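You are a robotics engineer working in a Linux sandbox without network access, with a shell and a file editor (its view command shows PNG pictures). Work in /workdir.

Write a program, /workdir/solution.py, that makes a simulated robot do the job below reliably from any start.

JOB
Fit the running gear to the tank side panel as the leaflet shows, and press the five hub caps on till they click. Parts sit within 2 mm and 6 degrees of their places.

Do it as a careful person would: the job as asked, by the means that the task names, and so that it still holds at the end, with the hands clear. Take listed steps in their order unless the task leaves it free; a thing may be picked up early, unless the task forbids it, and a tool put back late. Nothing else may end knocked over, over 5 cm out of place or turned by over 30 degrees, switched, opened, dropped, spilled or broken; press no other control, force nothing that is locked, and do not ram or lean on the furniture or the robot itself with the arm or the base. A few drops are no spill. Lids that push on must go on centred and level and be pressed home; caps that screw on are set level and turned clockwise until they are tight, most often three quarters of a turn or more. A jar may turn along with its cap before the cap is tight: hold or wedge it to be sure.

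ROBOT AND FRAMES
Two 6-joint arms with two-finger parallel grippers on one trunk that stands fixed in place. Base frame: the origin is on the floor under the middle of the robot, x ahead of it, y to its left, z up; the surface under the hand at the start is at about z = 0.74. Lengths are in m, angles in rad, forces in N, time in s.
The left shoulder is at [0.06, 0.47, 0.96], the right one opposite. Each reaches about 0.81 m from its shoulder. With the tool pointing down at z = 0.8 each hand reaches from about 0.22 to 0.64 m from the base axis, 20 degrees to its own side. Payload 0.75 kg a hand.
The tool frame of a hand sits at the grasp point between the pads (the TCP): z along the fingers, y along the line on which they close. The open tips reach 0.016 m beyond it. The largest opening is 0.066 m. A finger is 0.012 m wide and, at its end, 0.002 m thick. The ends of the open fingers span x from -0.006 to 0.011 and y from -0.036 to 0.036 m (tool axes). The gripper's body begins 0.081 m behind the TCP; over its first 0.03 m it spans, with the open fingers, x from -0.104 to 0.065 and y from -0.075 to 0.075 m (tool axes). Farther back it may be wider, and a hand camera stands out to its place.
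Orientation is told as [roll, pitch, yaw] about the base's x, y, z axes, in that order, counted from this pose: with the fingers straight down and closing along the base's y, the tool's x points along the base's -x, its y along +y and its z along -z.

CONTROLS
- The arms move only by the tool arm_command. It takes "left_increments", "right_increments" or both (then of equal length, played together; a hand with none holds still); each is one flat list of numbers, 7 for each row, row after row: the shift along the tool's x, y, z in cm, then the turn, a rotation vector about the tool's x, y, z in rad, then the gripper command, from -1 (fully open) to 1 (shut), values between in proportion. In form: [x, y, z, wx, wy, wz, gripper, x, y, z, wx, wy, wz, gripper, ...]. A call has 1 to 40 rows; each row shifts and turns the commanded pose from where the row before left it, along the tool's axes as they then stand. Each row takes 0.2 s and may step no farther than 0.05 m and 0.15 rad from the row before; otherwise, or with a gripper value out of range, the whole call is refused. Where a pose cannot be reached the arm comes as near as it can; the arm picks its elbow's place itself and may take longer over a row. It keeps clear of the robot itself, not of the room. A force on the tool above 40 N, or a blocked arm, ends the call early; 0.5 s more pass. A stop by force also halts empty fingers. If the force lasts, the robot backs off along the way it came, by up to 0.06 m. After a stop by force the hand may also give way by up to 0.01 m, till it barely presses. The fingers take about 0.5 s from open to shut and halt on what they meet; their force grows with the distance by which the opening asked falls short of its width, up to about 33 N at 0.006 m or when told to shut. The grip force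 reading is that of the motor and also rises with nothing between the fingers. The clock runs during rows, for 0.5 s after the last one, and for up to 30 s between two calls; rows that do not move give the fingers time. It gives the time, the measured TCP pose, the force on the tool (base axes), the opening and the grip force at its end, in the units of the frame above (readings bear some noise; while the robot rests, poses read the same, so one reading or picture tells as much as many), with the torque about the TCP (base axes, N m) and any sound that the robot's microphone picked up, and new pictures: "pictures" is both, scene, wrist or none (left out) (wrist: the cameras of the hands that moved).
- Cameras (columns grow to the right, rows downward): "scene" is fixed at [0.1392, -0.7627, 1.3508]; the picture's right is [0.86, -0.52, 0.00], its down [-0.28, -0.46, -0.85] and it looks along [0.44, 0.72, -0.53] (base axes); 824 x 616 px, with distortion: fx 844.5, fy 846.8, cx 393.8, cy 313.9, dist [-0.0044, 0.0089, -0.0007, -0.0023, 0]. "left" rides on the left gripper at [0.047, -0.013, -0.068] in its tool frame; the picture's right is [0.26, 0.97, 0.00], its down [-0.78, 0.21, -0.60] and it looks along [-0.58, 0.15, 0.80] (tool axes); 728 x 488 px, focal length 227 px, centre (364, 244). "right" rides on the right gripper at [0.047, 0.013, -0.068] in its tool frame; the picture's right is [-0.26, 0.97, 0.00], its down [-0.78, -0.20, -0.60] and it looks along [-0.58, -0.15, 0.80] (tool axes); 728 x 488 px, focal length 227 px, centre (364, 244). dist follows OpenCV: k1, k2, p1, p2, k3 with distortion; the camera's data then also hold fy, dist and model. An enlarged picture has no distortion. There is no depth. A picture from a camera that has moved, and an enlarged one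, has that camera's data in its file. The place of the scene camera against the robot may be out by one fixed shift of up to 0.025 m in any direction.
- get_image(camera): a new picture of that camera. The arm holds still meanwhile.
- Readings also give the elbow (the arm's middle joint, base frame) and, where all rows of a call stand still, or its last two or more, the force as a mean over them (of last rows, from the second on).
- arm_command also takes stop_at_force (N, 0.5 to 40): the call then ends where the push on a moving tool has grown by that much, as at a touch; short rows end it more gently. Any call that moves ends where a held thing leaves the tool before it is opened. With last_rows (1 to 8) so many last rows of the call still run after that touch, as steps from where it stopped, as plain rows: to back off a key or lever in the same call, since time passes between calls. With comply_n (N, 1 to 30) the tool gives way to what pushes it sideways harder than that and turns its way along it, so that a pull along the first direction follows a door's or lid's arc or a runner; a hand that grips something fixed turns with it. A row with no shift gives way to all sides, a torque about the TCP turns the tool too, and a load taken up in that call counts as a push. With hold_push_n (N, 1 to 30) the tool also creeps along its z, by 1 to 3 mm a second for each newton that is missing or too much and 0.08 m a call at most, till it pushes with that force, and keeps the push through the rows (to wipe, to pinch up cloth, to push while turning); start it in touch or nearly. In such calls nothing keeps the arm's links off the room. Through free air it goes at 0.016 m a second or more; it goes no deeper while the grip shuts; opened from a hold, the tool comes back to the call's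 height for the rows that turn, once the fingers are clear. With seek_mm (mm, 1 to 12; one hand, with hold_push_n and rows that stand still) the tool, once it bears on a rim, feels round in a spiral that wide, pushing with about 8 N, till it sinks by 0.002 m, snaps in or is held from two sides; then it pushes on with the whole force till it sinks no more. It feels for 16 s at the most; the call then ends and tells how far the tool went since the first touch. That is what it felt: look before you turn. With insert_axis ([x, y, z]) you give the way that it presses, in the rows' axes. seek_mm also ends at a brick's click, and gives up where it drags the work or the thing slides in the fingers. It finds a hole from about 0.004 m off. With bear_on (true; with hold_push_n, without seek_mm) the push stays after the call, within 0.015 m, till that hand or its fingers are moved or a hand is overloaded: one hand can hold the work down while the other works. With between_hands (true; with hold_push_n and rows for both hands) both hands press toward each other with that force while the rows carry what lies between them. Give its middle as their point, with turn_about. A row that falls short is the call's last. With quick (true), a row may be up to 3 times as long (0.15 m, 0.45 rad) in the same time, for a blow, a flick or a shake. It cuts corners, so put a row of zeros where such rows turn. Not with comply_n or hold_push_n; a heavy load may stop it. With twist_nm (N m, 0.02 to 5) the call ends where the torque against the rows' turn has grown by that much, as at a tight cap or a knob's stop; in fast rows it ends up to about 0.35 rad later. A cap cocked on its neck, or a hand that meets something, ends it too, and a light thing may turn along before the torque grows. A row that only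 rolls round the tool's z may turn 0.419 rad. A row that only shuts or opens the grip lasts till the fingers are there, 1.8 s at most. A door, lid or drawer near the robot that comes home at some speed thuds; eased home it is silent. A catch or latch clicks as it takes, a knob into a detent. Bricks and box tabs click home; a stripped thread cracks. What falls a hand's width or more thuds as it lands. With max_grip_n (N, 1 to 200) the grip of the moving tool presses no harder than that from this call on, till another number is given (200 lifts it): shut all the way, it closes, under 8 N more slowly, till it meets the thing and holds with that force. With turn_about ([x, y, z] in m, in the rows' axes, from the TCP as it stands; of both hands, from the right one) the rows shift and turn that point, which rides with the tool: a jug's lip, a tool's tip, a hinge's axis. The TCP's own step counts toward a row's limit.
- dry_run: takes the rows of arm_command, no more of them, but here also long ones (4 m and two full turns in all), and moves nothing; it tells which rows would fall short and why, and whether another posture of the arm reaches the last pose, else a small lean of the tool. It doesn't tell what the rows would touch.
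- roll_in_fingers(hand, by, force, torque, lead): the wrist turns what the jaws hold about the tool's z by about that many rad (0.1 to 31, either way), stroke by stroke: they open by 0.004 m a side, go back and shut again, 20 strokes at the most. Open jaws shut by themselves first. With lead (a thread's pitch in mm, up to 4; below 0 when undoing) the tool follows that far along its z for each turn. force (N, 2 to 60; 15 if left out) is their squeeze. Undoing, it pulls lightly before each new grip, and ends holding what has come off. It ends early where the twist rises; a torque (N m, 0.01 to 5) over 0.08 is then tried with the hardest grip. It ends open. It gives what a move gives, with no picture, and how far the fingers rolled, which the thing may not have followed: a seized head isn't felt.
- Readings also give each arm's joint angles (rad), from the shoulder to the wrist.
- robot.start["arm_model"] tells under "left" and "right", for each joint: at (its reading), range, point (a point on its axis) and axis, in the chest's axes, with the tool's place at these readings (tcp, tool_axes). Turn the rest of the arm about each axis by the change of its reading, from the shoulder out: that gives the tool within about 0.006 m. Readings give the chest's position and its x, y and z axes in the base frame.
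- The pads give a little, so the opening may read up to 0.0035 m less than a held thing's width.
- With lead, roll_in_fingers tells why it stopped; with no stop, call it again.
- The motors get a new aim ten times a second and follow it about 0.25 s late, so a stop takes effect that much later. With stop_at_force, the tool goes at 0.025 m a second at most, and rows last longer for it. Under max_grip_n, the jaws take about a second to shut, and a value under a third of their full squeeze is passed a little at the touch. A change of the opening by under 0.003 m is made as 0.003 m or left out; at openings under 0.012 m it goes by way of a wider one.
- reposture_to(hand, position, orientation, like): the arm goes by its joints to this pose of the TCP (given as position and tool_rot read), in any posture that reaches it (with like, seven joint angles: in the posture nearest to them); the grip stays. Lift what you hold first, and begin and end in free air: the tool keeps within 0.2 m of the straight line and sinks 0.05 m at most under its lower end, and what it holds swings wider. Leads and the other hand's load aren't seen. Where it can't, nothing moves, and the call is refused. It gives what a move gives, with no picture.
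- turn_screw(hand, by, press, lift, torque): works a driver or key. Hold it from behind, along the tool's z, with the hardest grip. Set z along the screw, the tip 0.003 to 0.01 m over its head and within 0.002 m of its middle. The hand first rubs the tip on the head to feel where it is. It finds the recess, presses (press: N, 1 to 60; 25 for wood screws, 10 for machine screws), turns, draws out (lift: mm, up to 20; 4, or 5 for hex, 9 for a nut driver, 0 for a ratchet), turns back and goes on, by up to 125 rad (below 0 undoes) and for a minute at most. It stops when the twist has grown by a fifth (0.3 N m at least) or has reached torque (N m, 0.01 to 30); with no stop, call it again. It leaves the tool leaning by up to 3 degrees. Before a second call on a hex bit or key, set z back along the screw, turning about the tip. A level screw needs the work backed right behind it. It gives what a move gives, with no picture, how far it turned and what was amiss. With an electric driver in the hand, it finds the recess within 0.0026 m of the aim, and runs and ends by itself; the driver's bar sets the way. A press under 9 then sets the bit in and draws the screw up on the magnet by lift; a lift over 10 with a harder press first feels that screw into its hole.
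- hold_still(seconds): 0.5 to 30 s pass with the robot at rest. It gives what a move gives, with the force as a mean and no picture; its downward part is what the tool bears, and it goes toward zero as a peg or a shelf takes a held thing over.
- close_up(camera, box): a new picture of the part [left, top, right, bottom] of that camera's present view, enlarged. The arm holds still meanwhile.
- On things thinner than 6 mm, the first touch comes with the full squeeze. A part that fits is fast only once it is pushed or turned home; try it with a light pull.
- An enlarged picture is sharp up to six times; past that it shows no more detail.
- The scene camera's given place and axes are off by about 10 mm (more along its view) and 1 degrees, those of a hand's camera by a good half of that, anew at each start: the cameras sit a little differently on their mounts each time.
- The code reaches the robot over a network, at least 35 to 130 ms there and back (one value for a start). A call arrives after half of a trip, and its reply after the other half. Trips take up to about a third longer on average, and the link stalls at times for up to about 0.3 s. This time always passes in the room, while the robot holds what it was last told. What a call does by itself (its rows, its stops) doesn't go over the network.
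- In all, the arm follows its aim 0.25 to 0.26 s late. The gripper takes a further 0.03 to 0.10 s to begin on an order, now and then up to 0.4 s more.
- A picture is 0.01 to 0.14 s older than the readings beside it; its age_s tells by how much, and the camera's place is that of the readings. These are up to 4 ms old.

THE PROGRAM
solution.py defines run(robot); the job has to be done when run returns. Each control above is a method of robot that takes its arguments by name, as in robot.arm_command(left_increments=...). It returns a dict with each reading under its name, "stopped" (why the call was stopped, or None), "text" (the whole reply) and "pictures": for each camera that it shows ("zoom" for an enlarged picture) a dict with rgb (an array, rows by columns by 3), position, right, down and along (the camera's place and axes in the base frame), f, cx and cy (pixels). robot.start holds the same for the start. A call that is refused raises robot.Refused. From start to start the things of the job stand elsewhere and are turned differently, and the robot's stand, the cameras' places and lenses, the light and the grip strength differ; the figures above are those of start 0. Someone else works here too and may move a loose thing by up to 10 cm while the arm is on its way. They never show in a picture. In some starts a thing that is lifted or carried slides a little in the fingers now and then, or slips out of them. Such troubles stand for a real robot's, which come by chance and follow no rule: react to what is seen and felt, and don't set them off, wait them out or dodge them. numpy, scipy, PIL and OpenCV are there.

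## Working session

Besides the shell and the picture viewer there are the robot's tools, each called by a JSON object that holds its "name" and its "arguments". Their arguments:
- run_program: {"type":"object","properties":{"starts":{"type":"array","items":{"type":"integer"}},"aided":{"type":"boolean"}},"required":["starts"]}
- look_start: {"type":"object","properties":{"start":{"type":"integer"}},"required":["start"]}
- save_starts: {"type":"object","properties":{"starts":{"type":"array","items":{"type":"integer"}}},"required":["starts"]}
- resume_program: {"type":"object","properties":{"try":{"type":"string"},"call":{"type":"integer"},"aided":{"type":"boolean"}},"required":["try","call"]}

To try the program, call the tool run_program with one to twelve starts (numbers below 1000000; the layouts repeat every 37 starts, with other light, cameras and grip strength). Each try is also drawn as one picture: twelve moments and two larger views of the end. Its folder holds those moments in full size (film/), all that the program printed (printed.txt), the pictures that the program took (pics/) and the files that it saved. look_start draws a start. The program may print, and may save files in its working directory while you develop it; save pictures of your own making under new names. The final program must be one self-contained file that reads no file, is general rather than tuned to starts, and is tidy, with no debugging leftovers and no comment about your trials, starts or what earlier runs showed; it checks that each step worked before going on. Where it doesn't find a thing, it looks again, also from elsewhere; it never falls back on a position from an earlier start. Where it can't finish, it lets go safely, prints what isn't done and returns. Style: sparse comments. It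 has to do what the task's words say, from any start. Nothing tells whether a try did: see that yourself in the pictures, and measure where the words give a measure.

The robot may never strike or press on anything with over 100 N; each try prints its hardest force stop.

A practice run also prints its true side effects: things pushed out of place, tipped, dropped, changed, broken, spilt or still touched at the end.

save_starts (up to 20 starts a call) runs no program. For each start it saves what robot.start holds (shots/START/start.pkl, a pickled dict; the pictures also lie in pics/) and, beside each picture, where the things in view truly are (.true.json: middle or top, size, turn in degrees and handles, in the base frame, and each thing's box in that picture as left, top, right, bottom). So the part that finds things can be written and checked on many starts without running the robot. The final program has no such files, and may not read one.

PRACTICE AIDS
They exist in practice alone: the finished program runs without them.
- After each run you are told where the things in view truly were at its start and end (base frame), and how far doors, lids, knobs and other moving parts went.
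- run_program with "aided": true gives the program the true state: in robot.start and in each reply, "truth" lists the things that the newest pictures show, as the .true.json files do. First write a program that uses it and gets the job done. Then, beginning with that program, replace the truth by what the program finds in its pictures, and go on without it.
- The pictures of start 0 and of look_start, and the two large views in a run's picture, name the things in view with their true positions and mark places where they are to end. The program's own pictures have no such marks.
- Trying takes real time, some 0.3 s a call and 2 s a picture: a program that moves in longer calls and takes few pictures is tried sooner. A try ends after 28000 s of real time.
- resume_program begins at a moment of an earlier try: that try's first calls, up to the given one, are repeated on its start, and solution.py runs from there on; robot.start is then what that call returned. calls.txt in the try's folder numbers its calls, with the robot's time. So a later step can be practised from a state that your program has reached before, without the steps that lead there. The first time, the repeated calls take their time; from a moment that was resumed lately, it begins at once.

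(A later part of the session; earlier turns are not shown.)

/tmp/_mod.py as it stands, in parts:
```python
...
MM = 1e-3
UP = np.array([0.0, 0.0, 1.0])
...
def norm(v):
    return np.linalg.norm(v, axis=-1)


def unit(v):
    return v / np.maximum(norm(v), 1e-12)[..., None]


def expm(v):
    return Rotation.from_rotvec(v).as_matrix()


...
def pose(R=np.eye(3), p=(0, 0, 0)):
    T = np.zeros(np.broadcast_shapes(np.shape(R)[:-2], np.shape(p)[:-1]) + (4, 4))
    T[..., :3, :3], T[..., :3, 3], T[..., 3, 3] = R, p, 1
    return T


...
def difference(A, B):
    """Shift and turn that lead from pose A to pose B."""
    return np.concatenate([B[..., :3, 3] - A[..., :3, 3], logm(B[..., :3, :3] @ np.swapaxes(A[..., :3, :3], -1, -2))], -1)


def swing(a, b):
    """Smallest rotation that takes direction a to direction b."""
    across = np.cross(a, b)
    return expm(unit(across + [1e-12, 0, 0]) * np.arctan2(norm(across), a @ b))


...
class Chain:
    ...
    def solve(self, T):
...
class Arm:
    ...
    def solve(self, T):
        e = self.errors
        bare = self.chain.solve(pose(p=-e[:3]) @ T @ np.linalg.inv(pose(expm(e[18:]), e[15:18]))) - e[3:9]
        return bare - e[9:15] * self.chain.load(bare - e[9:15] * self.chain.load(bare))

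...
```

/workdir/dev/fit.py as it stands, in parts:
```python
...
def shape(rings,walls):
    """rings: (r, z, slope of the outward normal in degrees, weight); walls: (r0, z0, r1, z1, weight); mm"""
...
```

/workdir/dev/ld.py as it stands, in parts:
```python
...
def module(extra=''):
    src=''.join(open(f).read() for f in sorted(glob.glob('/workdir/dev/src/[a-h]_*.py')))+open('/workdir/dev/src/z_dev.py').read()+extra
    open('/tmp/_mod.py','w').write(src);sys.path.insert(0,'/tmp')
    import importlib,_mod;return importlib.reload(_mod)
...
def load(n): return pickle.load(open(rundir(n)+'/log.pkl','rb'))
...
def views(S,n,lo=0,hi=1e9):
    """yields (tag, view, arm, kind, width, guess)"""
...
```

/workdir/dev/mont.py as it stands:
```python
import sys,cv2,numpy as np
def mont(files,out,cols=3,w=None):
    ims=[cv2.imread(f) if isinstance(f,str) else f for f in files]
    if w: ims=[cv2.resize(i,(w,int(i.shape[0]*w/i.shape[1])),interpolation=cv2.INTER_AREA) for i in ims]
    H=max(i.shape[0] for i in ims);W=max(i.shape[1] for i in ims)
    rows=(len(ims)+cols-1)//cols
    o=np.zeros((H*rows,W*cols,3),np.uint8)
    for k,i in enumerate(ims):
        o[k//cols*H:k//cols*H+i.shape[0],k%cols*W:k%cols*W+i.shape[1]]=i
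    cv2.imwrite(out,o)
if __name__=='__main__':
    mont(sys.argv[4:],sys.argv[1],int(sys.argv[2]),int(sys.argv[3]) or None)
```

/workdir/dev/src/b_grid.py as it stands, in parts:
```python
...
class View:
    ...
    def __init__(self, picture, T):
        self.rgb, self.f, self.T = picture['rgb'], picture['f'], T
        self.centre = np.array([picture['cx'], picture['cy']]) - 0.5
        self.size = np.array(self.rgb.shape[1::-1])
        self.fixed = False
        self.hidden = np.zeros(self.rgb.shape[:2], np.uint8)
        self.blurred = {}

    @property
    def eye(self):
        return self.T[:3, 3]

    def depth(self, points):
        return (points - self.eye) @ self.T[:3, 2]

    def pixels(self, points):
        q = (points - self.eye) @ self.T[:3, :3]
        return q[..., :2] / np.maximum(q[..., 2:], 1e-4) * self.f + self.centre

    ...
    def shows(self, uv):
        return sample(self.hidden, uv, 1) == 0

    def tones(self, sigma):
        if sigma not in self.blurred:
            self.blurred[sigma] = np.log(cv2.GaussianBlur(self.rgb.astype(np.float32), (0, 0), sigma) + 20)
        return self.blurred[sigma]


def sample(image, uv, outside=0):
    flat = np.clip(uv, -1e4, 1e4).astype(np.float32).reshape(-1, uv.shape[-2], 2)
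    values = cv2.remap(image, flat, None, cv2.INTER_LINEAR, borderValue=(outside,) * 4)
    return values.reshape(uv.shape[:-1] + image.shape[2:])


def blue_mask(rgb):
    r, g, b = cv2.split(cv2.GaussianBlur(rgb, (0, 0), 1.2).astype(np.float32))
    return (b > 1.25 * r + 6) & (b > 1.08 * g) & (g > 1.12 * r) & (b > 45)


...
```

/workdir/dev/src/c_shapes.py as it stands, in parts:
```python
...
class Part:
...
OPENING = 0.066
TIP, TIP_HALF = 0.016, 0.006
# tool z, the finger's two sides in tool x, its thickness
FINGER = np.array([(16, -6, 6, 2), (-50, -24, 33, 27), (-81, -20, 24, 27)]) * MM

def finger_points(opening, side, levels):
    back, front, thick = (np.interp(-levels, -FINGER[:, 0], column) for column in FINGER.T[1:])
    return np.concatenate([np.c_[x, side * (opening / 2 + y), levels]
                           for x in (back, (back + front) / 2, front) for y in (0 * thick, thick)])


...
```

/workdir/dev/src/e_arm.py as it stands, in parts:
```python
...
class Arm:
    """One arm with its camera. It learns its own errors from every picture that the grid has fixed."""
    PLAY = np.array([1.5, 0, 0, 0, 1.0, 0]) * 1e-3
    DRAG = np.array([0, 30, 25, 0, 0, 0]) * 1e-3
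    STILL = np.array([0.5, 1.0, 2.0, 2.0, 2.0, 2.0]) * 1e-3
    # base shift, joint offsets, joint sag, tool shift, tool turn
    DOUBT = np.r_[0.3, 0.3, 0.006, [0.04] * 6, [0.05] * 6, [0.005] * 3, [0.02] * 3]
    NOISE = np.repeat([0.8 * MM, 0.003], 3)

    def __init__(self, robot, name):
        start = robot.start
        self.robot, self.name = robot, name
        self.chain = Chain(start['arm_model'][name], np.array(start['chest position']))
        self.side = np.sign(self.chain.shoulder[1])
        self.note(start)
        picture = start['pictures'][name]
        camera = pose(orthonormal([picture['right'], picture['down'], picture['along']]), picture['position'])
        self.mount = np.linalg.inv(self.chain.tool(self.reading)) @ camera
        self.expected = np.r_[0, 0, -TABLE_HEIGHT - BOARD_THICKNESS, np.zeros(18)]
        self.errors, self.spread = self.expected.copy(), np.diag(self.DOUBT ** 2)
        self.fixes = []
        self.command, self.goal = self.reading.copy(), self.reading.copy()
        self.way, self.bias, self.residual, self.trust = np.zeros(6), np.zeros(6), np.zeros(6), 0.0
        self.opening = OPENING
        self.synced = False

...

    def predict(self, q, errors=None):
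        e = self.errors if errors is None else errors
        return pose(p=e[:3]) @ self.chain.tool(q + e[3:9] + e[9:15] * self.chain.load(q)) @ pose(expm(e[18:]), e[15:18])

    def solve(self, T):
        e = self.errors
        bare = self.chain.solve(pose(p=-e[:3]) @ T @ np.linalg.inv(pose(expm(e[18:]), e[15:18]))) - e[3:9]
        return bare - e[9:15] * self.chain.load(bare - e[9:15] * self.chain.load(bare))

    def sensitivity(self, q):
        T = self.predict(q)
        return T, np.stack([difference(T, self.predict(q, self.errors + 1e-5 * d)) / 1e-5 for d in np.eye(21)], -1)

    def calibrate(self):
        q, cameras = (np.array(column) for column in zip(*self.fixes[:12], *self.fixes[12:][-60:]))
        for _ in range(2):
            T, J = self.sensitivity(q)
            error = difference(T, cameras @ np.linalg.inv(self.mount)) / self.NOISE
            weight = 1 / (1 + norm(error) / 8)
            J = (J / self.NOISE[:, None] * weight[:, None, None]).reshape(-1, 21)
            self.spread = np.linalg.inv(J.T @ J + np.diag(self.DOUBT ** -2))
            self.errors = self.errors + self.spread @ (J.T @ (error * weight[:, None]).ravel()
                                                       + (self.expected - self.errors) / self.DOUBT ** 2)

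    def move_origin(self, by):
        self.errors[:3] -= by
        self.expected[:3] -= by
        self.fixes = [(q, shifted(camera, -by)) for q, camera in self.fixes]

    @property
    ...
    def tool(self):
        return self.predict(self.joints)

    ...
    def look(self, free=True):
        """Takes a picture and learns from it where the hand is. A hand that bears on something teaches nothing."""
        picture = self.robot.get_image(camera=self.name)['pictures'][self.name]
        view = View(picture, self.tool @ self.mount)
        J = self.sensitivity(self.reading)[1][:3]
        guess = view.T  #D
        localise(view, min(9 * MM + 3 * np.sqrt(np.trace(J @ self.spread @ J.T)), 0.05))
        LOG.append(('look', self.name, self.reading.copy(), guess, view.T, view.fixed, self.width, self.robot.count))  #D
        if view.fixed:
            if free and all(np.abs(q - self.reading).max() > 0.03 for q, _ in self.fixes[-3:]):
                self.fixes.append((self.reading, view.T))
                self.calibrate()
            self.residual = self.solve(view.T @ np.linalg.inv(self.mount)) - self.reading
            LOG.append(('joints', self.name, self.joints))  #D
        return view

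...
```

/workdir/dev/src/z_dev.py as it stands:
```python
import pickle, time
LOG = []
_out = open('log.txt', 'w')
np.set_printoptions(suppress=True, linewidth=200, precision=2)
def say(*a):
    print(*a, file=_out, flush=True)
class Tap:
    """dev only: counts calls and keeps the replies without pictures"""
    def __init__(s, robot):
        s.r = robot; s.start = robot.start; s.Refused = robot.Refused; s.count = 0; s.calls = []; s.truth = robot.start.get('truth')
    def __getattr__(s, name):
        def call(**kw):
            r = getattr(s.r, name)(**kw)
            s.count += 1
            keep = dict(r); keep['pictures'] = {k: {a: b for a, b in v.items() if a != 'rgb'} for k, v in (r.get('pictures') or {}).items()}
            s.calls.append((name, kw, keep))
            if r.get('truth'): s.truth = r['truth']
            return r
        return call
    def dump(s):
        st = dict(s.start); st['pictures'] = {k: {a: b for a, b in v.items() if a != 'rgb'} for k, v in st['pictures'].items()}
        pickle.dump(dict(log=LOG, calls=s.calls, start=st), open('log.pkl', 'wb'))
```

{"name": "run_program", "arguments": {"starts": [38,49,51,61,68,69], "aided": true}}

```text
start 38: the program ran to its end; ended at 152 s after 84 calls; force stops 0; side effects: none; picture: runs/012_start38/film.png
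truly, at the start (base frame, m): rubber-tyred road wheel middle [0.508, -0.349, 0.759], turned 111.0 degrees; steel-rimmed road wheel middle [0.407, 0.06, 0.759], turned 47.0 degrees; steel-rimmed road wheel middle [0.645, -0.284, 0.757], turned 42.0 degrees; steel-rimmed road wheel middle [0.51, 0.295, 0.759], turned 110.0 degrees; rubber-tyred road wheel middle [0.428, 0.149, 0.759], turned 127.0 degrees; final drive cover middle [0.437, 0.368, 0.753], turned 62.0 degrees; drive wheel middle [0.485, -0.04, 0.758], turned -80.0 degrees; small idler wheel middle [0.426, -0.365, 0.758], turned -61.0 degrees; hub cap middle [0.605, 0.312, 0.754], turned 177.0 degrees; hub cap middle [0.376, -0.246, 0.754], turned -47.0 degrees; hub cap middle [0.308, 0.094, 0.746], turned -98.0 degrees; hub cap middle [0.436, 0.226, 0.754], turned -175.0 degrees; hub cap middle [0.438, -0.063, 0.754], turned -56.0 degrees; wheels project board middle [0.485, 0.0, 0.746], turned -90.0 degrees; tank side panel middle [0.557, 0.0, 0.766], turned -90.0 degrees
truly, at the end (base frame, m): rubber-tyred road wheel middle [0.508, -0.349, 0.759], turned 111.0 degrees; steel-rimmed road wheel middle [0.407, 0.06, 0.759], turned 47.0 degrees; steel-rimmed road wheel middle [0.645, -0.284, 0.757], turned 42.0 degrees; steel-rimmed road wheel middle [0.51, 0.295, 0.759], turned 110.0 degrees; rubber-tyred road wheel middle [0.428, 0.149, 0.759], turned 127.0 degrees; final drive cover middle [0.437, 0.368, 0.753], turned 62.0 degrees; drive wheel middle [0.485, -0.04, 0.758], turned -80.0 degrees; small idler wheel middle [0.426, -0.365, 0.758], turned -61.0 degrees; hub cap middle [0.605, 0.312, 0.754], turned 177.0 degrees; hub cap middle [0.376, -0.246, 0.754], turned -47.0 degrees; hub cap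 middle [0.308, 0.094, 0.746], turned -98.0 degrees; hub cap middle [0.436, 0.226, 0.754], turned -175.0 degrees; hub cap middle [0.438, -0.063, 0.754], turned -56.0 degrees; wheels project board middle [0.485, 0.0, 0.746], turned -90.0 degrees; tank side panel middle [0.557, 0.0, 0.766], turned -90.0 degrees; wheels leaflet middle [0.808, 0.075, 0.873], turned -101.0 degrees

start 49: the program ran to its end; ended at 158 s after 90 calls; force stops 0; side effects: none; picture: runs/012_start49/film.png
truly, at the start (base frame, m): rubber-tyred road wheel middle [0.562, -0.365, 0.759], turned -171.0 degrees; steel-rimmed road wheel middle [0.433, 0.364, 0.756], turned 116.0 degrees; steel-rimmed road wheel middle [0.403, -0.416, 0.759], turned -1.0 degrees; steel-rimmed road wheel middle [0.358, 0.271, 0.759], turned -40.0 degrees; rubber-tyred road wheel middle [0.552, 0.235, 0.759], turned 164.0 degrees; final drive cover middle [0.601, 0.352, 0.749], turned -91.0 degrees; drive wheel middle [0.438, 0.049, 0.758], turned 12.0 degrees; small idler wheel middle [0.492, -0.433, 0.758], turned -147.0 degrees; hub cap middle [0.453, -0.124, 0.754], turned -51.0 degrees; hub cap middle [0.357, 0.205, 0.754], turned 20.0 degrees; hub cap middle [0.501, -0.27, 0.754], turned -35.0 degrees; hub cap middle [0.286, -0.276, 0.754], turned 90.0 degrees; hub cap middle [0.601, 0.087, 0.748], turned -76.0 degrees; wheels project board middle [0.435, -0.05, 0.746], turned -90.0 degrees; tank side panel middle [0.507, -0.05, 0.766], turned -90.0 degrees
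truly, at the end (base frame, m): rubber-tyred road wheel middle [0.562, -0.365, 0.759], turned -171.0 degrees; steel-rimmed road wheel middle [0.433, 0.364, 0.756], turned 116.0 degrees; steel-rimmed road wheel middle [0.403, -0.416, 0.759], turned -1.0 degrees; steel-rimmed road wheel middle [0.358, 0.271, 0.759], turned -40.0 degrees; rubber-tyred road wheel middle [0.552, 0.235, 0.759], turned 164.0 degrees; final drive cover middle [0.601, 0.352, 0.749], turned -91.0 degrees; drive wheel middle [0.438, 0.049, 0.758], turned 12.0 degrees; small idler wheel middle [0.492, -0.433, 0.758], turned -147.0 degrees; hub cap middle [0.453, -0.124, 0.754], turned -51.0 degrees; hub cap middle [0.357, 0.205, 0.754], turned 20.0 degrees; hub cap middle [0.501, -0.27, 0.754], turned -35.0 degrees; hub cap middle [0.286, -0.276, 0.754], turned 90.0 degrees; hub cap middle [0.601, 0.087, 0.748], turned -76.0 degrees; wheels project board middle [0.435, -0.05, 0.746], turned -90.0 degrees; tank side panel middle [0.507, -0.05, 0.766], turned -90.0 degrees; wheels leaflet middle [0.766, -0.032, 0.873], turned -100.0 degrees

start 51: the program ran to its end; ended at 149 s after 84 calls; force stops 0; side effects: none; picture: runs/012_start51/film.png
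truly, at the start (base frame, m): rubber-tyred road wheel middle [0.482, -0.401, 0.759], turned 96.0 degrees; steel-rimmed road wheel middle [0.34, 0.254, 0.759], turned -49.0 degrees; steel-rimmed road wheel middle [0.365, -0.316, 0.759], turned -79.0 degrees; steel-rimmed road wheel middle [0.455, 0.213, 0.759], turned -113.0 degrees; rubber-tyred road wheel middle [0.552, 0.328, 0.759], turned 28.0 degrees; final drive cover middle [0.588, 0.173, 0.752], turned 179.0 degrees; drive wheel middle [0.39, -0.018, 0.758], turned -176.0 degrees; small idler wheel middle [0.562, -0.384, 0.758], turned -156.0 degrees; hub cap middle [0.451, -0.045, 0.754], turned -33.0 degrees; hub cap middle [0.456, 0.013, 0.754], turned 32.0 degrees; hub cap middle [0.277, -0.162, 0.749], turned 59.0 degrees; hub cap middle [0.398, 0.061, 0.754], turned -83.0 degrees; hub cap middle [0.271, 0.151, 0.748], turned -78.0 degrees; wheels project board middle [0.435, -0.05, 0.746], turned -90.0 degrees; tank side panel middle [0.508, -0.05, 0.766], turned -90.0 degrees
truly, at the end (base frame, m): rubber-tyred road wheel middle [0.482, -0.401, 0.759], turned 96.0 degrees; steel-rimmed road wheel middle [0.34, 0.254, 0.759], turned -49.0 degrees; steel-rimmed road wheel middle [0.365, -0.316, 0.759], turned -79.0 degrees; steel-rimmed road wheel middle [0.455, 0.213, 0.759], turned -113.0 degrees; rubber-tyred road wheel middle [0.552, 0.328, 0.759], turned 28.0 degrees; final drive cover middle [0.588, 0.173, 0.752], turned 179.0 degrees; drive wheel middle [0.39, -0.018, 0.758], turned -176.0 degrees; small idler wheel middle [0.562, -0.384, 0.758], turned -156.0 degrees; hub cap middle [0.456, 0.013, 0.754], turned 32.0 degrees; hub cap middle [0.277, -0.162, 0.749], turned 59.0 degrees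; hub cap middle [0.398, 0.061, 0.754], turned -83.0 degrees; hub cap middle [0.271, 0.151, 0.748], turned -78.0 degrees; wheels project board middle [0.435, -0.05, 0.746], turned -90.0 degrees; tank side panel middle [0.508, -0.05, 0.766], turned -90.0 degrees; wheels leaflet middle [0.744, -0.054, 0.873], turned -83.0 degrees

start 61: the program ran to its end; ended at 167 s after 85 calls; force stops 0; side effects: none; picture: runs/012_start61/film.png
truly, at the start (base frame, m): rubber-tyred road wheel middle [0.517, -0.472, 0.755], turned -177.0 degrees; steel-rimmed road wheel middle [0.518, -0.119, 0.759], turned 77.0 degrees; steel-rimmed road wheel middle [0.64, -0.449, 0.759], turned 123.0 degrees; steel-rimmed road wheel middle [0.639, 0.362, 0.756], turned -41.0 degrees; rubber-tyred road wheel middle [0.579, 0.179, 0.759], turned 178.0 degrees; final drive cover middle [0.544, 0.308, 0.753], turned 47.0 degrees; drive wheel middle [0.395, -0.214, 0.758], turned -117.0 degrees; small idler wheel middle [0.465, -0.329, 0.758], turned -90.0 degrees; hub cap middle [0.676, -0.089, 0.754], turned -180.0 degrees; hub cap middle [0.54, 0.0, 0.754], turned 156.0 degrees; hub cap middle [0.649, 0.214, 0.754], turned 134.0 degrees; hub cap middle [0.401, -0.304, 0.754], turned -103.0 degrees; hub cap middle [0.411, 0.149, 0.754], turned -3.0 degrees; wheels project board middle [0.535, -0.05, 0.746], turned -90.0 degrees; tank side panel middle [0.607, -0.05, 0.766], turned -90.0 degrees
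truly, at the end (base frame, m): rubber-tyred road wheel middle [0.517, -0.472, 0.755], turned -177.0 degrees; steel-rimmed road wheel middle [0.64, -0.449, 0.759], turned 123.0 degrees; steel-rimmed road wheel middle [0.639, 0.362, 0.756], turned -41.0 degrees; rubber-tyred road wheel middle [0.579, 0.179, 0.759], turned 178.0 degrees; final drive cover middle [0.544, 0.308, 0.753], turned 47.0 degrees; drive wheel middle [0.395, -0.214, 0.758], turned -117.0 degrees; small idler wheel middle [0.465, -0.329, 0.758], turned -90.0 degrees; hub cap middle [0.649, 0.214, 0.754], turned 134.0 degrees; hub cap middle [0.401, -0.304, 0.754], turned -103.0 degrees; hub cap middle [0.411, 0.149, 0.754], turned -3.0 degrees; wheels project board middle [0.535, -0.05, 0.746], turned -90.0 degrees; tank side panel middle [0.607, -0.05, 0.766], turned -90.0 degrees; wheels leaflet middle [0.839, -0.07, 0.873], turned -92.0 degrees

start 68: the program ran to its end; ended at 146 s after 90 calls; force stops 0; side effects: none; picture: runs/012_start68/film.png
truly, at the start (base frame, m): rubber-tyred road wheel middle [0.596, -0.237, 0.751], turned -175.0 degrees; steel-rimmed road wheel middle [0.492, 0.555, 0.759], turned 160.0 degrees; steel-rimmed road wheel middle [0.416, -0.129, 0.759], turned -159.0 degrees; steel-rimmed road wheel middle [0.632, 0.456, 0.759], turned -96.0 degrees; rubber-tyred road wheel middle [0.319, 0.386, 0.756], turned 164.0 degrees; final drive cover middle [0.417, 0.532, 0.753], turned -116.0 degrees; drive wheel middle [0.372, 0.037, 0.758], turned 180.0 degrees; small idler wheel middle [0.605, -0.159, 0.758], turned 102.0 degrees; hub cap middle [0.516, 0.413, 0.754], turned 87.0 degrees; hub cap middle [0.388, 0.363, 0.754], turned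 -38.0 degrees; hub cap middle [0.325, -0.076, 0.746], turned 112.0 degrees; hub cap middle [0.617, 0.064, 0.754], turned 57.0 degrees; wheels project board middle [0.485, 0.2, 0.746], turned -90.0 degrees; tank side panel middle [0.557, 0.2, 0.766], turned -90.0 degrees
truly, at the end (base frame, m): rubber-tyred road wheel middle [0.596, -0.237, 0.751], turned -175.0 degrees; steel-rimmed road wheel middle [0.492, 0.555, 0.759], turned 160.0 degrees; steel-rimmed road wheel middle [0.416, -0.129, 0.759], turned -159.0 degrees; steel-rimmed road wheel middle [0.632, 0.456, 0.759], turned -96.0 degrees; rubber-tyred road wheel middle [0.319, 0.386, 0.756], turned 164.0 degrees; final drive cover middle [0.417, 0.532, 0.753], turned -116.0 degrees; drive wheel middle [0.372, 0.037, 0.758], turned 180.0 degrees; small idler wheel middle [0.605, -0.159, 0.758], turned 102.0 degrees; hub cap middle [0.516, 0.413, 0.754], turned 87.0 degrees; hub cap middle [0.48, 0.064, 0.754], turned -49.0 degrees; hub cap middle [0.388, 0.363, 0.754], turned -38.0 degrees; hub cap middle [0.325, -0.076, 0.746], turned 112.0 degrees; hub cap middle [0.617, 0.064, 0.754], turned 57.0 degrees; wheels project board middle [0.485, 0.2, 0.746], turned -90.0 degrees; tank side panel middle [0.557, 0.2, 0.766], turned -90.0 degrees; wheels leaflet middle [0.756, 0.133, 0.873], turned -90.0 degrees

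start 69: the program ran to its end; ended at 157 s after 90 calls; force stops 0; side effects: none; picture: runs/012_start69/film.png
truly, at the start (base frame, m): rubber-tyred road wheel middle [0.624, -0.196, 0.759], turned -73.0 degrees; steel-rimmed road wheel middle [0.648, 0.389, 0.756], turned -153.0 degrees; steel-rimmed road wheel middle [0.594, -0.355, 0.751], turned -20.0 degrees; steel-rimmed road wheel middle [0.425, 0.386, 0.759], turned 126.0 degrees; rubber-tyred road wheel middle [0.319, 0.236, 0.756], turned 110.0 degrees; final drive cover middle [0.559, 0.428, 0.753], turned -45.0 degrees; drive wheel middle [0.4, 0.235, 0.758], turned 164.0 degrees; small idler wheel middle [0.453, -0.236, 0.758], turned 101.0 degrees; hub cap middle [0.349, 0.302, 0.754], turned 9.0 degrees; hub cap middle [0.424, 0.286, 0.754], turned -93.0 degrees; hub cap middle [0.661, 0.325, 0.746], turned 18.0 degrees; hub cap middle [0.326, 0.06, 0.746], turned 26.0 degrees; hub cap middle [0.504, 0.146, 0.754], turned -39.0 degrees; wheels project board middle [0.485, 0.1, 0.746], turned -90.0 degrees; tank side panel middle [0.557, 0.1, 0.766], turned -90.0 degrees
truly, at the end (base frame, m): rubber-tyred road wheel middle [0.624, -0.196, 0.759], turned -73.0 degrees; steel-rimmed road wheel middle [0.648, 0.389, 0.756], turned -153.0 degrees; steel-rimmed road wheel middle [0.594, -0.355, 0.751], turned -20.0 degrees; steel-rimmed road wheel middle [0.425, 0.386, 0.759], turned 126.0 degrees; rubber-tyred road wheel middle [0.319, 0.236, 0.756], turned 110.0 degrees; final drive cover middle [0.559, 0.428, 0.753], turned -45.0 degrees; drive wheel middle [0.4, 0.235, 0.758], turned 164.0 degrees; small idler wheel middle [0.453, -0.236, 0.758], turned 101.0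 degrees; hub cap middle [0.349, 0.302, 0.754], turned 9.0 degrees; hub cap middle [0.424, 0.286, 0.754], turned -93.0 degrees; hub cap middle [0.661, 0.325, 0.746], turned 18.0 degrees; hub cap middle [0.326, 0.06, 0.746], turned 26.0 degrees; hub cap middle [0.504, 0.146, 0.754], turned -39.0 degrees; wheels project board middle [0.485, 0.1, 0.746], turned -90.0 degrees; tank side panel middle [0.557, 0.1, 0.766], turned -90.0 degrees
```

```bash
cd /workdir
cat >> dev/src/c_shapes.py <<'E'


def candidates(start, x):
    """Poses near a start: x holds shifts of the middle, and two tips of the axis."""
    axis = unit(start.axis + x[:, 3:] @ swing(UP, start.axis).T[:2])
    return start.middle + x[:, :3] - axis * start.kind.height / 2, axis


def traced(view, kind, foot, axis):
    points, along, facing = kind.outline(foot, axis, view.eye)
    uv = view.pixels(points)
    return uv, unit(view.pixels(points + 1e-4 * along) - uv)[..., ::-1] * (1, -1), kind.weights * (facing & view.shows(uv))


def edge_score(views, kind, foot, axis, blur):
    total = 0
    for view in views:
        sigma = 2 ** (np.rint(2 * np.log2(max(blur * view.f / view.depth(foot[0]), 0.7))) / 2)
        uv, normal, weight = traced(view, kind, foot, axis)
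        step = sample(view.tones(sigma), uv + sigma * normal) - sample(view.tones(sigma), uv - sigma * normal)
        step = norm((step * (weight > 0)[..., None]).reshape(len(foot), -1, 2, 3).mean(2))
        total = total + ((step / (step + 0.35) - 0.2) * weight.reshape(len(foot), -1, 2).mean(2)).sum(1)
    return total / kind.weights.sum()


def search(views, start, doubt, rng):
    """Finds the pose whose outline lies best on edges, narrowing a cloud of guesses."""
    mean, cover = np.zeros(5), np.diag(doubt ** 2)
    for blur in np.array([1.0, 1.0, 0.7, 0.7, 0.5, 0.5, 0.35, 0.35, 0.25]) * MM:
        x = np.r_[mean[None], mean + rng.standard_normal((149, 5)) @ np.linalg.cholesky(cover).T]
        score = edge_score(views, start.kind, *candidates(start, x), blur) - 0.002 * ((x / doubt) ** 2).sum(1)
        best = x[np.argsort(-score)[:16]]
        mean, cover = best[:6].mean(0), 0.25 * cover + 1.1 * np.cov(best.T)
    return mean


def polish(views, start, doubt, x):
    """Pulls the outline onto the nearest edges; also tells what share of it has found one."""
    offsets = np.arange(-6, 6.1, 0.5)
    nudge = np.array([1e-5, 1e-5, 1e-5, 1e-3, 1e-3])
    for window in (2.5, 2.0, 1.5, 1.2, 1.0):
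        A, b, found, seen = np.diag(doubt ** -2.0), -x / doubt ** 2, 0, 1e-9
        for view in views:
            uv, normal, weight = traced(view, start.kind, *candidates(start, x + np.r_[np.zeros((1, 5)), np.diag(nudge)]))
            n, weight = normal[0], weight[0]
            line = uv[0, :, None] + offsets[:, None] * n[:, None]
            colours = sum(sample(view.smooth, line + aside * n[:, None, ::-1] * (1, -1)) for aside in (-1.5, 0, 1.5)) / 3
            slope = norm(colours[:, 2:] - colours[:, :-2])
            rows = np.arange(len(slope))
            peaks = (slope[:, 1:-1] >= slope[:, :-2]) & (slope[:, 1:-1] > slope[:, 2:])
            i = 1 + np.argmax(peaks * np.sqrt(slope[:, 1:-1]) * np.exp(-0.5 * (offsets[2:-2] / window) ** 2), 1)
            before, peak, after = slope[rows, i - 1], slope[rows, i], slope[rows, i + 1]
            error = offsets[i + 1] + 0.25 * (after - before) / np.maximum(2 * peak - before - after, 1e-3)
            firm = peak ** 2 / (peak ** 2 + 9) * peaks[rows, i - 1]
            J = (((uv[1:] - uv[0]) * n).sum(-1) / nudge[:, None]).T
            JW = J.T * (0.3 * weight * firm / (1 + (1.5 * error / window) ** 2) ** 2)
            A, b = A + JW @ J, b + JW @ error
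            found, seen = found + (weight * firm * (np.abs(error) < 1.2)).sum(), seen + weight.sum()
        x = x + np.linalg.solve(A, b)
    return x, found / max(seen, 0.25 * start.kind.weights.sum())


def fit(views, starts, doubt, tries=2):
    """The best pose near any of the starts, and the share of its outline that the pictures bear out."""
    rng, results = np.random.default_rng(0), []
    for start in starts:
        for _ in range(tries):
            x, share = polish(views, start, doubt, search(views, start, doubt, rng))
            foot, axis = candidates(start, x[None])
            score = edge_score(views, start.kind, foot, axis, 0.2 * MM)[0] - 0.002 * ((x / doubt) ** 2).sum()
            results.append((score, Part(start.kind, foot[0], axis[0]), share))
    return max(results, key=lambda result: result[0])[1:]


class Fingertips:
    """The edges by which the fingertips stand out against the mat."""
    height = 0

    def __init__(self, opening, camera):
        lines = []
        for side in (1, -1):
            back, _, _, _, inner, front = finger_points(opening, side, np.array([TIP, TIP - 0.016])).reshape(6, 2, 3)
            lines += [(back[0], inner[0]), tuple(back), tuple(front)]
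        a, b = np.array(lines).transpose(1, 0, 2)
        self.points = (a[:, None] + np.linspace(0.1, 0.9, 12)[:, None] * (b - a)[:, None]).reshape(-1, 3)
        self.along = np.repeat(unit(b - a), 12, 0)
        self.weights = np.ones(len(self.points))

    def outline(self, foot, axis, eye):
        return foot[:, None] + self.points, self.along, True


def hide(view, points, margin):
    uv = view.pixels(points[view.depth(points) > 0.004])
    if len(uv) > 2:
        hull = cv2.convexHull(np.clip(uv, -2e4, 2e4).astype(np.int32))
        cv2.fillConvexPoly(view.hidden, hull, 255)
        cv2.polylines(view.hidden, [hull], True, 255, max(1, int(2 * margin * view.f / 0.09)))
E
python3 - <<'E'
s=open('/workdir/dev/src/b_grid.py').read()
s=s.replace("        self.blurred = {}\n","        self.smooth = cv2.GaussianBlur(self.rgb.astype(np.float32), (0, 0), 0.8)\n        self.blurred = {}\n")
s=s.replace("return sample(self.hidden, uv, 1) == 0","return sample(self.hidden, uv, 255) == 0")
s=s.replace("        self.hidden = np.zeros(self.rgb.shape[:2], np.uint8)\n","        self.hidden = np.pad(np.zeros(self.size[::-1] - 8, np.uint8), 4, constant_values=255)\n")
open('/workdir/dev/src/b_grid.py','w').write(s)
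E
cat >> dev/ld.py <<'E'
def draw(S,v,parts,im=None,gain=True):
    if im is None: im=np.clip(v.rgb[...,::-1].astype(float)**.75*4.3,0,255).astype(np.uint8).copy()
    for p in parts:
        uv,n,w=S.traced(v,p.kind,p.foot[None],p.axis[None])
        for q in uv[0][w[0]>0]: cv2.circle(im,tuple((q*16).astype(int)),18,(255,0,255),-1,cv2.LINE_AA,4)
    return im
RUNS=['011_start37','011_start42']+['012_start%d'%s for s in (38,49,51,61,68,69)]
E
cat > dev/t9.py <<'E'
import sys,time;sys.path.insert(0,'/workdir/dev')
from ld import *
S=module();ims=[]
for run in RUNS[:4]:
  d,V=views(S,run)
  for e in d['log']:
    if e[0]=='cal':
        _,n,err,mount=e
        kin=S.pose(S.expm(err[18:]),err[15:18])
        print(run,n,'kin cam shift',(kin@mount-mount)[:3,3]*1e3,'rot',err[18:]*1e3)
        for v in V:
            if v.arm==n and v.tag[0]=='finger' and v.kind=='zoom':
                v.T=mount
                p,sh=S.fit([v],[S.Part(S.Fingertips(v.width,None),[0,0,0])],np.array([.004,.004,.004,1e-5,1e-5]))
                print('    ',v.width,-p.foot*1e3,round(sh,2));ims.append(draw(S,v,[p]))
mont(ims[:6],'/tmp/m.png',3,640)
E
python3 dev/t9.py
```

```text
011_start37 left kin cam shift [ 2.32 -3.47 -0.25] rot [ 1.4   4.82 10.  ]
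     0.0661 [ 3.55 -3.35 -5.63] 0.22
     0.0399 [ 1.23 -4.46 -0.66] 0.41
     0.016 [ 1.91 -4.53 -1.14] 0.4
011_start37 right kin cam shift [2.68 0.22 0.86] rot [ 4.52 -3.32  1.99]
     0.0661 [ 0.61 -0.22 -0.14] 0.26
     0.0399 [ 1.16 -0.35 -0.39] 0.4
     0.016 [ 1.51 -0.33 -0.84] 0.44
011_start42 left kin cam shift [0.28 1.76 3.38] rot [ 7.16 -9.57  4.18]
     0.0659 [-1.57  0.88  2.97] 0.47
     0.04 [-2.09  0.97  2.77] 0.4
     0.0159 [-1.61  0.94  2.48] 0.46
011_start42 right kin cam shift [ 0.91  0.86 -1.29] rot [-0.92 -2.72 -5.5 ]
     0.0659 [-0.28  2.07 -1.86] 0.41
     0.04 [-0.2   1.91 -1.63] 0.29
     0.0159 [-0.13  2.01 -1.83] 0.42
012_start38 left kin cam shift [-0.41  1.45 -0.83] rot [ 3.51 -7.12  9.16]
     0.066 [-2.01  0.69 -1.48] 0.39
     0.0399 [-2.55  0.91 -0.95] 0.32
     0.0158 [-2.72  0.36 -3.01] 0.4
012_start38 right kin cam shift [ 8.88 -0.63 -6.64] rot [ -2.78 -13.55   2.77]
     0.066 [ 5.65  0.01 -6.68] 0.31
     0.0399 [ 6.42 -0.34 -6.65] 0.36
     0.0158 [ 4.46 -1.22 -2.48] 0.35
012_start49 left kin cam shift [ 3.95  0.73 -9.81] rot [ 8.02 -0.25  5.9 ]
     0.066 [ 1.55 -0.56 -9.35] 0.44
     0.04 [ 1.77 -0.01 -7.87] 0.28
     0.0161 [-0.09  0.4  -3.63] 0.24
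012_start49 right kin cam shift [-3.14  3.08 -9.38] rot [-4.38 -2.18  0.98]
     0.066 [-4.3   4.08 -9.91] 0.39
     0.04 [ -4.06   3.92 -10.27] 0.41
     0.0161 [-5.39  3.15 -6.13] 0.19
```

View /tmp/m.png

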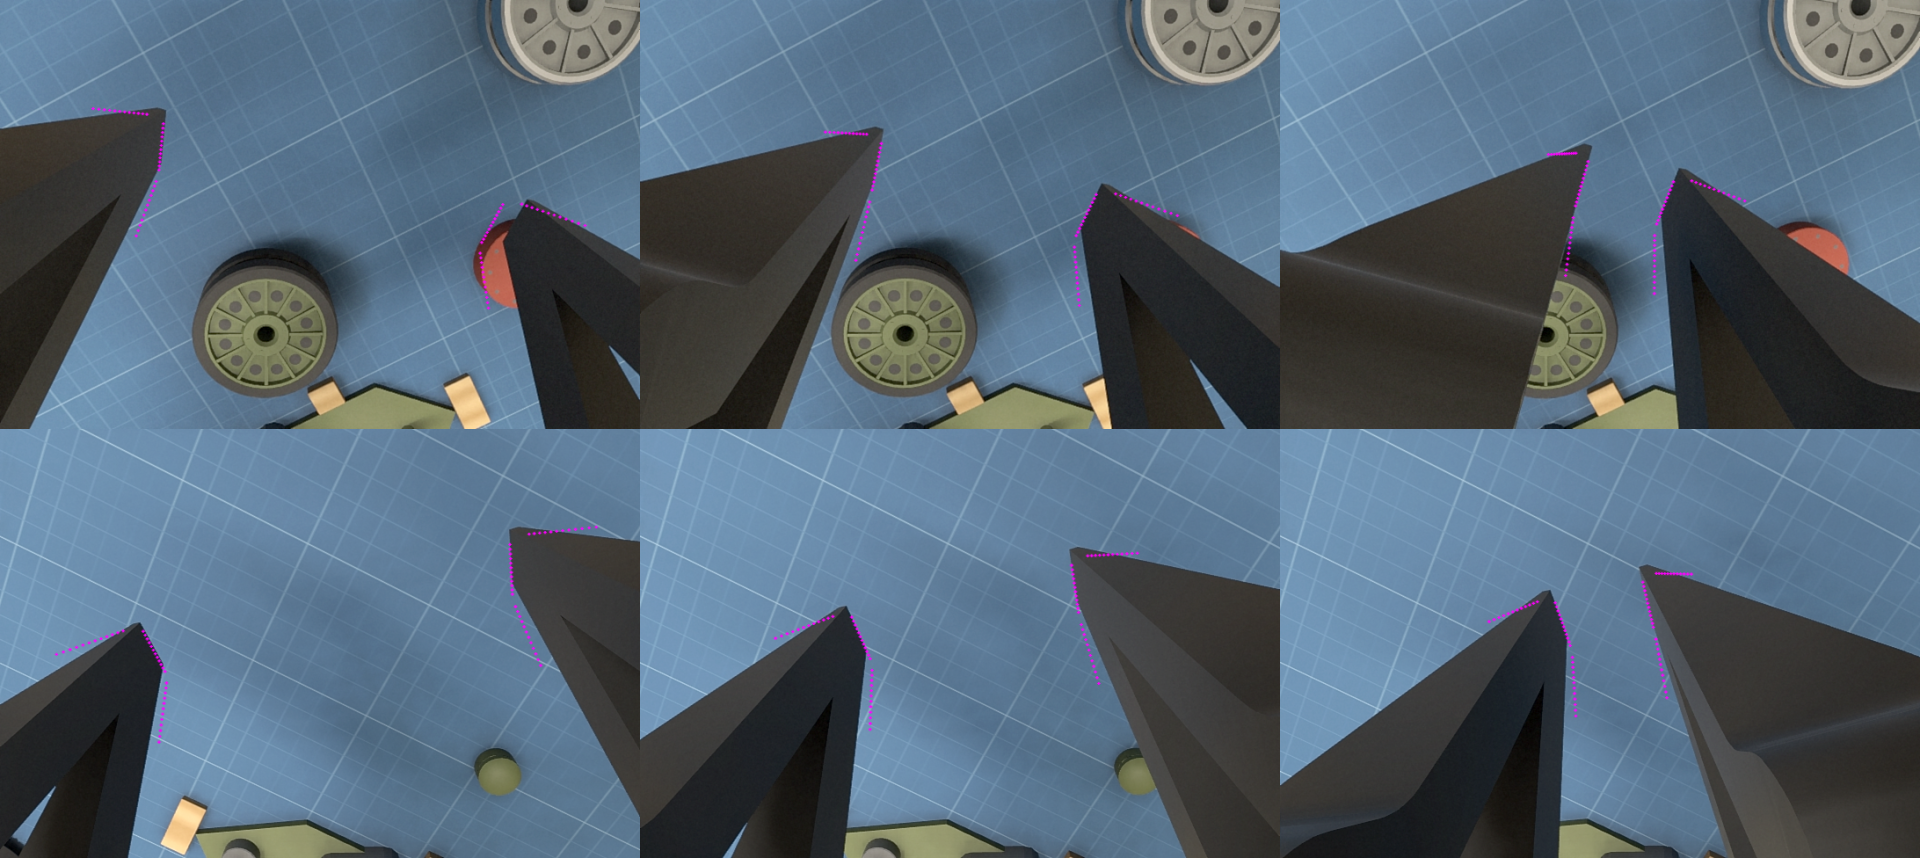

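```bash
cd /workdir; cat > dev/t9.py <<'E'
import sys,time;sys.path.insert(0,'/workdir/dev')
from ld import *
from scipy.optimize import least_squares
S=module();G=[]
for run in RUNS:
  d,V=views(S,run)
  for e in d['log']:
    if e[0]=='cal':
        _,n,err,mount=e;kin=S.pose(S.expm(err[18:]),err[15:18])@mount
        vs=[v for v in V if v.arm==n and v.tag[0]=='finger' and v.kind=='zoom']
        for v in vs:
            v.T=kin
            m=(S.blue_mask(v.rgb)|(v.smooth.max(2)>110)).astype(np.uint8)
            v.sdf=(cv2.distanceTransform(m,cv2.DIST_L2,5)-cv2.distanceTransform(1-m,cv2.DIST_L2,5)).astype(np.float32)
            v.sdf=cv2.GaussianBlur(v.sdf,(0,0),1.5);v.blue=cv2.dilate(S.blue_mask(v.rgb).astype(np.uint8),np.ones((9,9)))
            del v.smooth
        G.append(vs)
from scipy.ndimage import map_coordinates
def pts(m,w):
    out=[];t=np.linspace(.1,.9,8)[:,None];L=30
    for s in(1,-1):
        a=np.array([-m[0],s*(w/2+m[1]),16]);b=np.array([m[0],s*(w/2+m[1]),16])
        out.append(a+t*(b-a));out.append(a+t*L*np.array([-m[2],s*m[3],-1]));out.append(b+[0,s*m[6],0]+t*L*np.array([m[4],s*m[5],-1]))
    return np.concatenate(out)*1e-3
def res(x):
    r=[]
    for i,vs in enumerate(G):
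        t=x[7+3*i:10+3*i]
        for v in vs:
            uv=v.pixels(pts(x[:7],v.width*1e3)+t*1e-3)
            r.append(map_coordinates(v.sdf,[uv[:,1],uv[:,0]],order=1,mode='nearest'))
        r.append(t*.1)
    return np.concatenate(r)
x=np.r_[6,0,.1,0,.3,.38,1.5,np.tile([1.5,0,0],len(G))]
for sc in(10,2,.7): x=least_squares(res,x,loss='cauchy',f_scale=sc,diff_step=None,x_scale=np.r_[1,1,.1,.1,.1,.1,1,np.ones(3*len(G))],max_nfev=25).x
np.set_printoptions(precision=3)
print(x[:7],np.median(np.abs(res(x))));t=x[7:].reshape(-1,3);print(t.mean(0),t.std(0))
E
python3 dev/t9.py
```

```text
[4.779 0.235 0.357 0.097 0.2   0.452 1.797] 0.6024101972579956
[ 3.501 -0.102  0.484] [0.481 0.366 0.916]
```

```bash
cd /workdir; echo "pickle.dump([(S.shifted(vs[0].T,-(t[i]-t.mean(0))*1e-3)) for i,vs in enumerate(G)],open('/workdir/dev/mounts.pkl','wb'))" >> dev/t9.py; python3 dev/t9.py >/dev/null; python3 - <<'E'
s=open('/workdir/dev/src/c_shapes.py').read()
i=s.index('class Fingertips');j=s.index('def hide(')
s=s[:i]+s[j:]
s=s.replace("TIP, TIP_HALF = 0.016, 0.006\n","TIP = 0.016\n").replace("FINGER = np.array([(16, -6, 6, 2), (-50, -24, 33, 27), (-81, -20, 24, 27)]) * MM","FINGER = np.array([(16, -1.5, 8.5, 2), (-28, -17, 18, 22), (-46, -24, 34, 30), (-81, -22, 24, 30)]) * MM")
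open('/workdir/dev/src/c_shapes.py','w').write(s)
s=open('/workdir/dev/src/e_arm.py').read()
i=s.index('    def predict(');j=s.index('    def move_origin')
s=s[:i]+'''    def predict(self, q, errors=None):
        e = self.errors if errors is None else errors
        return pose(p=e[:3]) @ self.chain.tool(q + e[3:9] + e[9:15] * self.chain.load(q))

    def solve(self, T):
        e = self.errors
        bare = self.chain.solve(pose(p=-e[:3]) @ T) - e[3:9]
        return bare - e[9:15] * self.chain.load(bare - e[9:15] * self.chain.load(bare))

    def mounting(self, errors):
        return self.nominal @ pose(expm(errors[18:]), errors[15:18])

    def sensitivity(self, q):
        cameras = [self.predict(q, e) @ self.mounting(e) for e in self.errors + np.r_[np.zeros((1, 21)), 1e-5 * np.eye(21)]]
        return cameras[0], np.stack([difference(cameras[0], T) / 1e-5 for T in cameras[1:]], -1)

    def calibrate(self):
        q, cameras = (np.array(column) for column in zip(*self.fixes))
        for _ in range(2):
            T, J = self.sensitivity(q)
            error = difference(T, cameras) / self.NOISE
            weight = 1 / (1 + norm(error) / 8)
            J = (J / self.NOISE[:, None] * weight[:, None, None]).reshape(-1, 21)
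            self.spread = np.linalg.inv(J.T @ J + np.diag(self.DOUBT ** -2))
            self.errors = self.errors + self.spread @ (J.T @ (error * weight[:, None]).ravel()
                                                       + (self.expected - self.errors) / self.DOUBT ** 2)
        self.mount = self.mounting(self.errors)

'''+s[j:]
s=s.replace("        self.mount = np.linalg.inv(self.chain.tool(self.reading)) @ camera\n","        self.mount = self.nominal = np.linalg.inv(self.chain.tool(self.reading)) @ camera\n")
s=s.replace("all(np.abs(q - self.reading).max() > 0.03 for q, _ in self.fixes[-3:])","all(np.abs(q - self.reading).max() > 0.1 for q, _ in self.fixes)")
s=s.replace("# base shift, joint offsets, joint sag, tool shift, tool turn","# base shift, joint offsets, joint sag, camera shift, camera turn")
open('/workdir/dev/src/e_arm.py','w').write(s)
E
cat > dev/t10.py <<'E'
import sys,time;sys.path.insert(0,'/workdir/dev')
from ld import *
S=module();ref=pickle.load(open('/workdir/dev/mounts.pkl','rb'))
D=[load(r) for r in RUNS]
def test(name,doubt,noise,show=False):
    S.Arm.DOUBT=doubt;S.Arm.NOISE=noise;k=0;he={3:[],7:[],99:[]};pe=[];E=[]
    for d in D:
        class R: start=d['start']
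        b=[e for e in d['log'] if e[0]=='truth'][0][2]
        for n in('left','right'):
            a=S.Arm(R,n);a.move_origin(b);c=0
            for e in d['log']:
                if e[0]=='look' and e[1]==n and e[5] and all(np.abs(q-e[2]).max()>.1 for q,_ in a.fixes):
                    if c>=7: pe.append(S.difference(a.predict(e[2])@a.mount,e[4]))
                    a.fixes.append((e[2],e[4]));a.calibrate();c+=1
                    if c in he: he[c].append((a.mount-ref[k])[:3,3])
            he[99].append((a.mount-ref[k])[:3,3]);k+=1;E.append(a.errors)
    rms=lambda x:np.sqrt((np.array(x)**2).mean(0))*1e3
    print(name,*[(c,rms(h)) for c,h in he.items()],'pred',rms(pe))
    if show: print(np.mean(E,0)*1e3);print(np.std(E,0)*1e3)
N=lambda a,b:np.repeat([a*1e-3,b*1e-3],3)
test('base',S.Arm.DOUBT,S.Arm.NOISE,True)
test('xyz',np.r_[.003,.003,.002,[.04]*6,[.05]*6,[.005]*3,[.01]*3],N(.8,3))
test('z',np.r_[.3,.3,.002,[.03]*6,[.02]*6,[.005]*3,[.008]*3],N(.8,3))
test('z2',np.r_[.3,.3,.002,[.03]*6,[.02]*6,[.005]*3,[.008]*3],N(.6,1.5))
test('z3',np.r_[.3,.3,.002,[.03]*6,[.02]*3,[.2]*3,[.005]*3,[.008]*3],N(.6,1.5),True)
test('z4',np.r_[.3,.3,.002,[.03]*6,[.02]*3,[.2]*3,[.005]*3,[.008]*3],N(.5,3))
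E
python3 dev/t10.py
```

```text
base (3, array([1.64, 1.42, 5.06])) (7, array([0.58, 0.32, 1.45])) (99, array([0.46, 0.33, 1.  ])) pred [0.92 0.66 0.54 2.5  2.54 1.74]
[-474.47  -13.13 -748.42   -1.19   -7.83    3.28    7.84   -6.38    1.62    0.      5.48  -11.75   -5.29    4.07    0.     -0.49   -0.33   -0.28   -4.     -1.27    0.04]
[36.08 85.26  1.15 12.19  6.29  9.04 40.53 26.84 24.2   0.    2.94 12.65  7.29 11.02  0.    2.39  2.67  8.15  5.65  5.84  5.41]
xyz (3, array([1.94, 1.47, 4.53])) (7, array([0.69, 0.4 , 1.64])) (99, array([0.46, 0.38, 0.98])) pred [0.94 0.75 0.52 2.46 2.42 1.56]
z (3, array([1.3 , 1.27, 4.35])) (7, array([0.59, 0.31, 1.35])) (99, array([0.44, 0.33, 0.9 ])) pred [0.94 0.65 0.54 2.38 2.43 1.52]
z2 (3, array([1.27, 1.2 , 4.15])) (7, array([0.74, 0.28, 1.14])) (99, array([0.51, 0.31, 1.06])) pred [0.98 0.65 0.55 2.53 2.21 1.55]
z3 (3, array([1.27, 1.31, 4.16])) (7, array([0.8 , 0.29, 1.09])) (99, array([0.49, 0.37, 1.07])) pred [0.97 0.66 0.58 2.69 2.25 1.59]
[-474.49  -13.2  -748.07   -1.06   -7.13    2.18    8.06   -7.31    2.31    0.      5.15   -7.17  -21.29   -4.15    0.     -0.54   -0.29   -0.28   -4.37   -1.01   -0.46]
[36.01 85.27  0.98 12.16  6.83  8.66 40.7  26.9  28.37  0.    3.09  7.95 55.41 32.72  0.    2.53  2.76  8.39  5.71  4.08  2.75]
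z4 (3, array([1.15, 1.59, 4.32])) (7, array([0.76, 0.31, 1.42])) (99, array([0.53, 0.38, 1.19])) pred [0.88 0.67 0.55 2.37 3.01 1.66]
```

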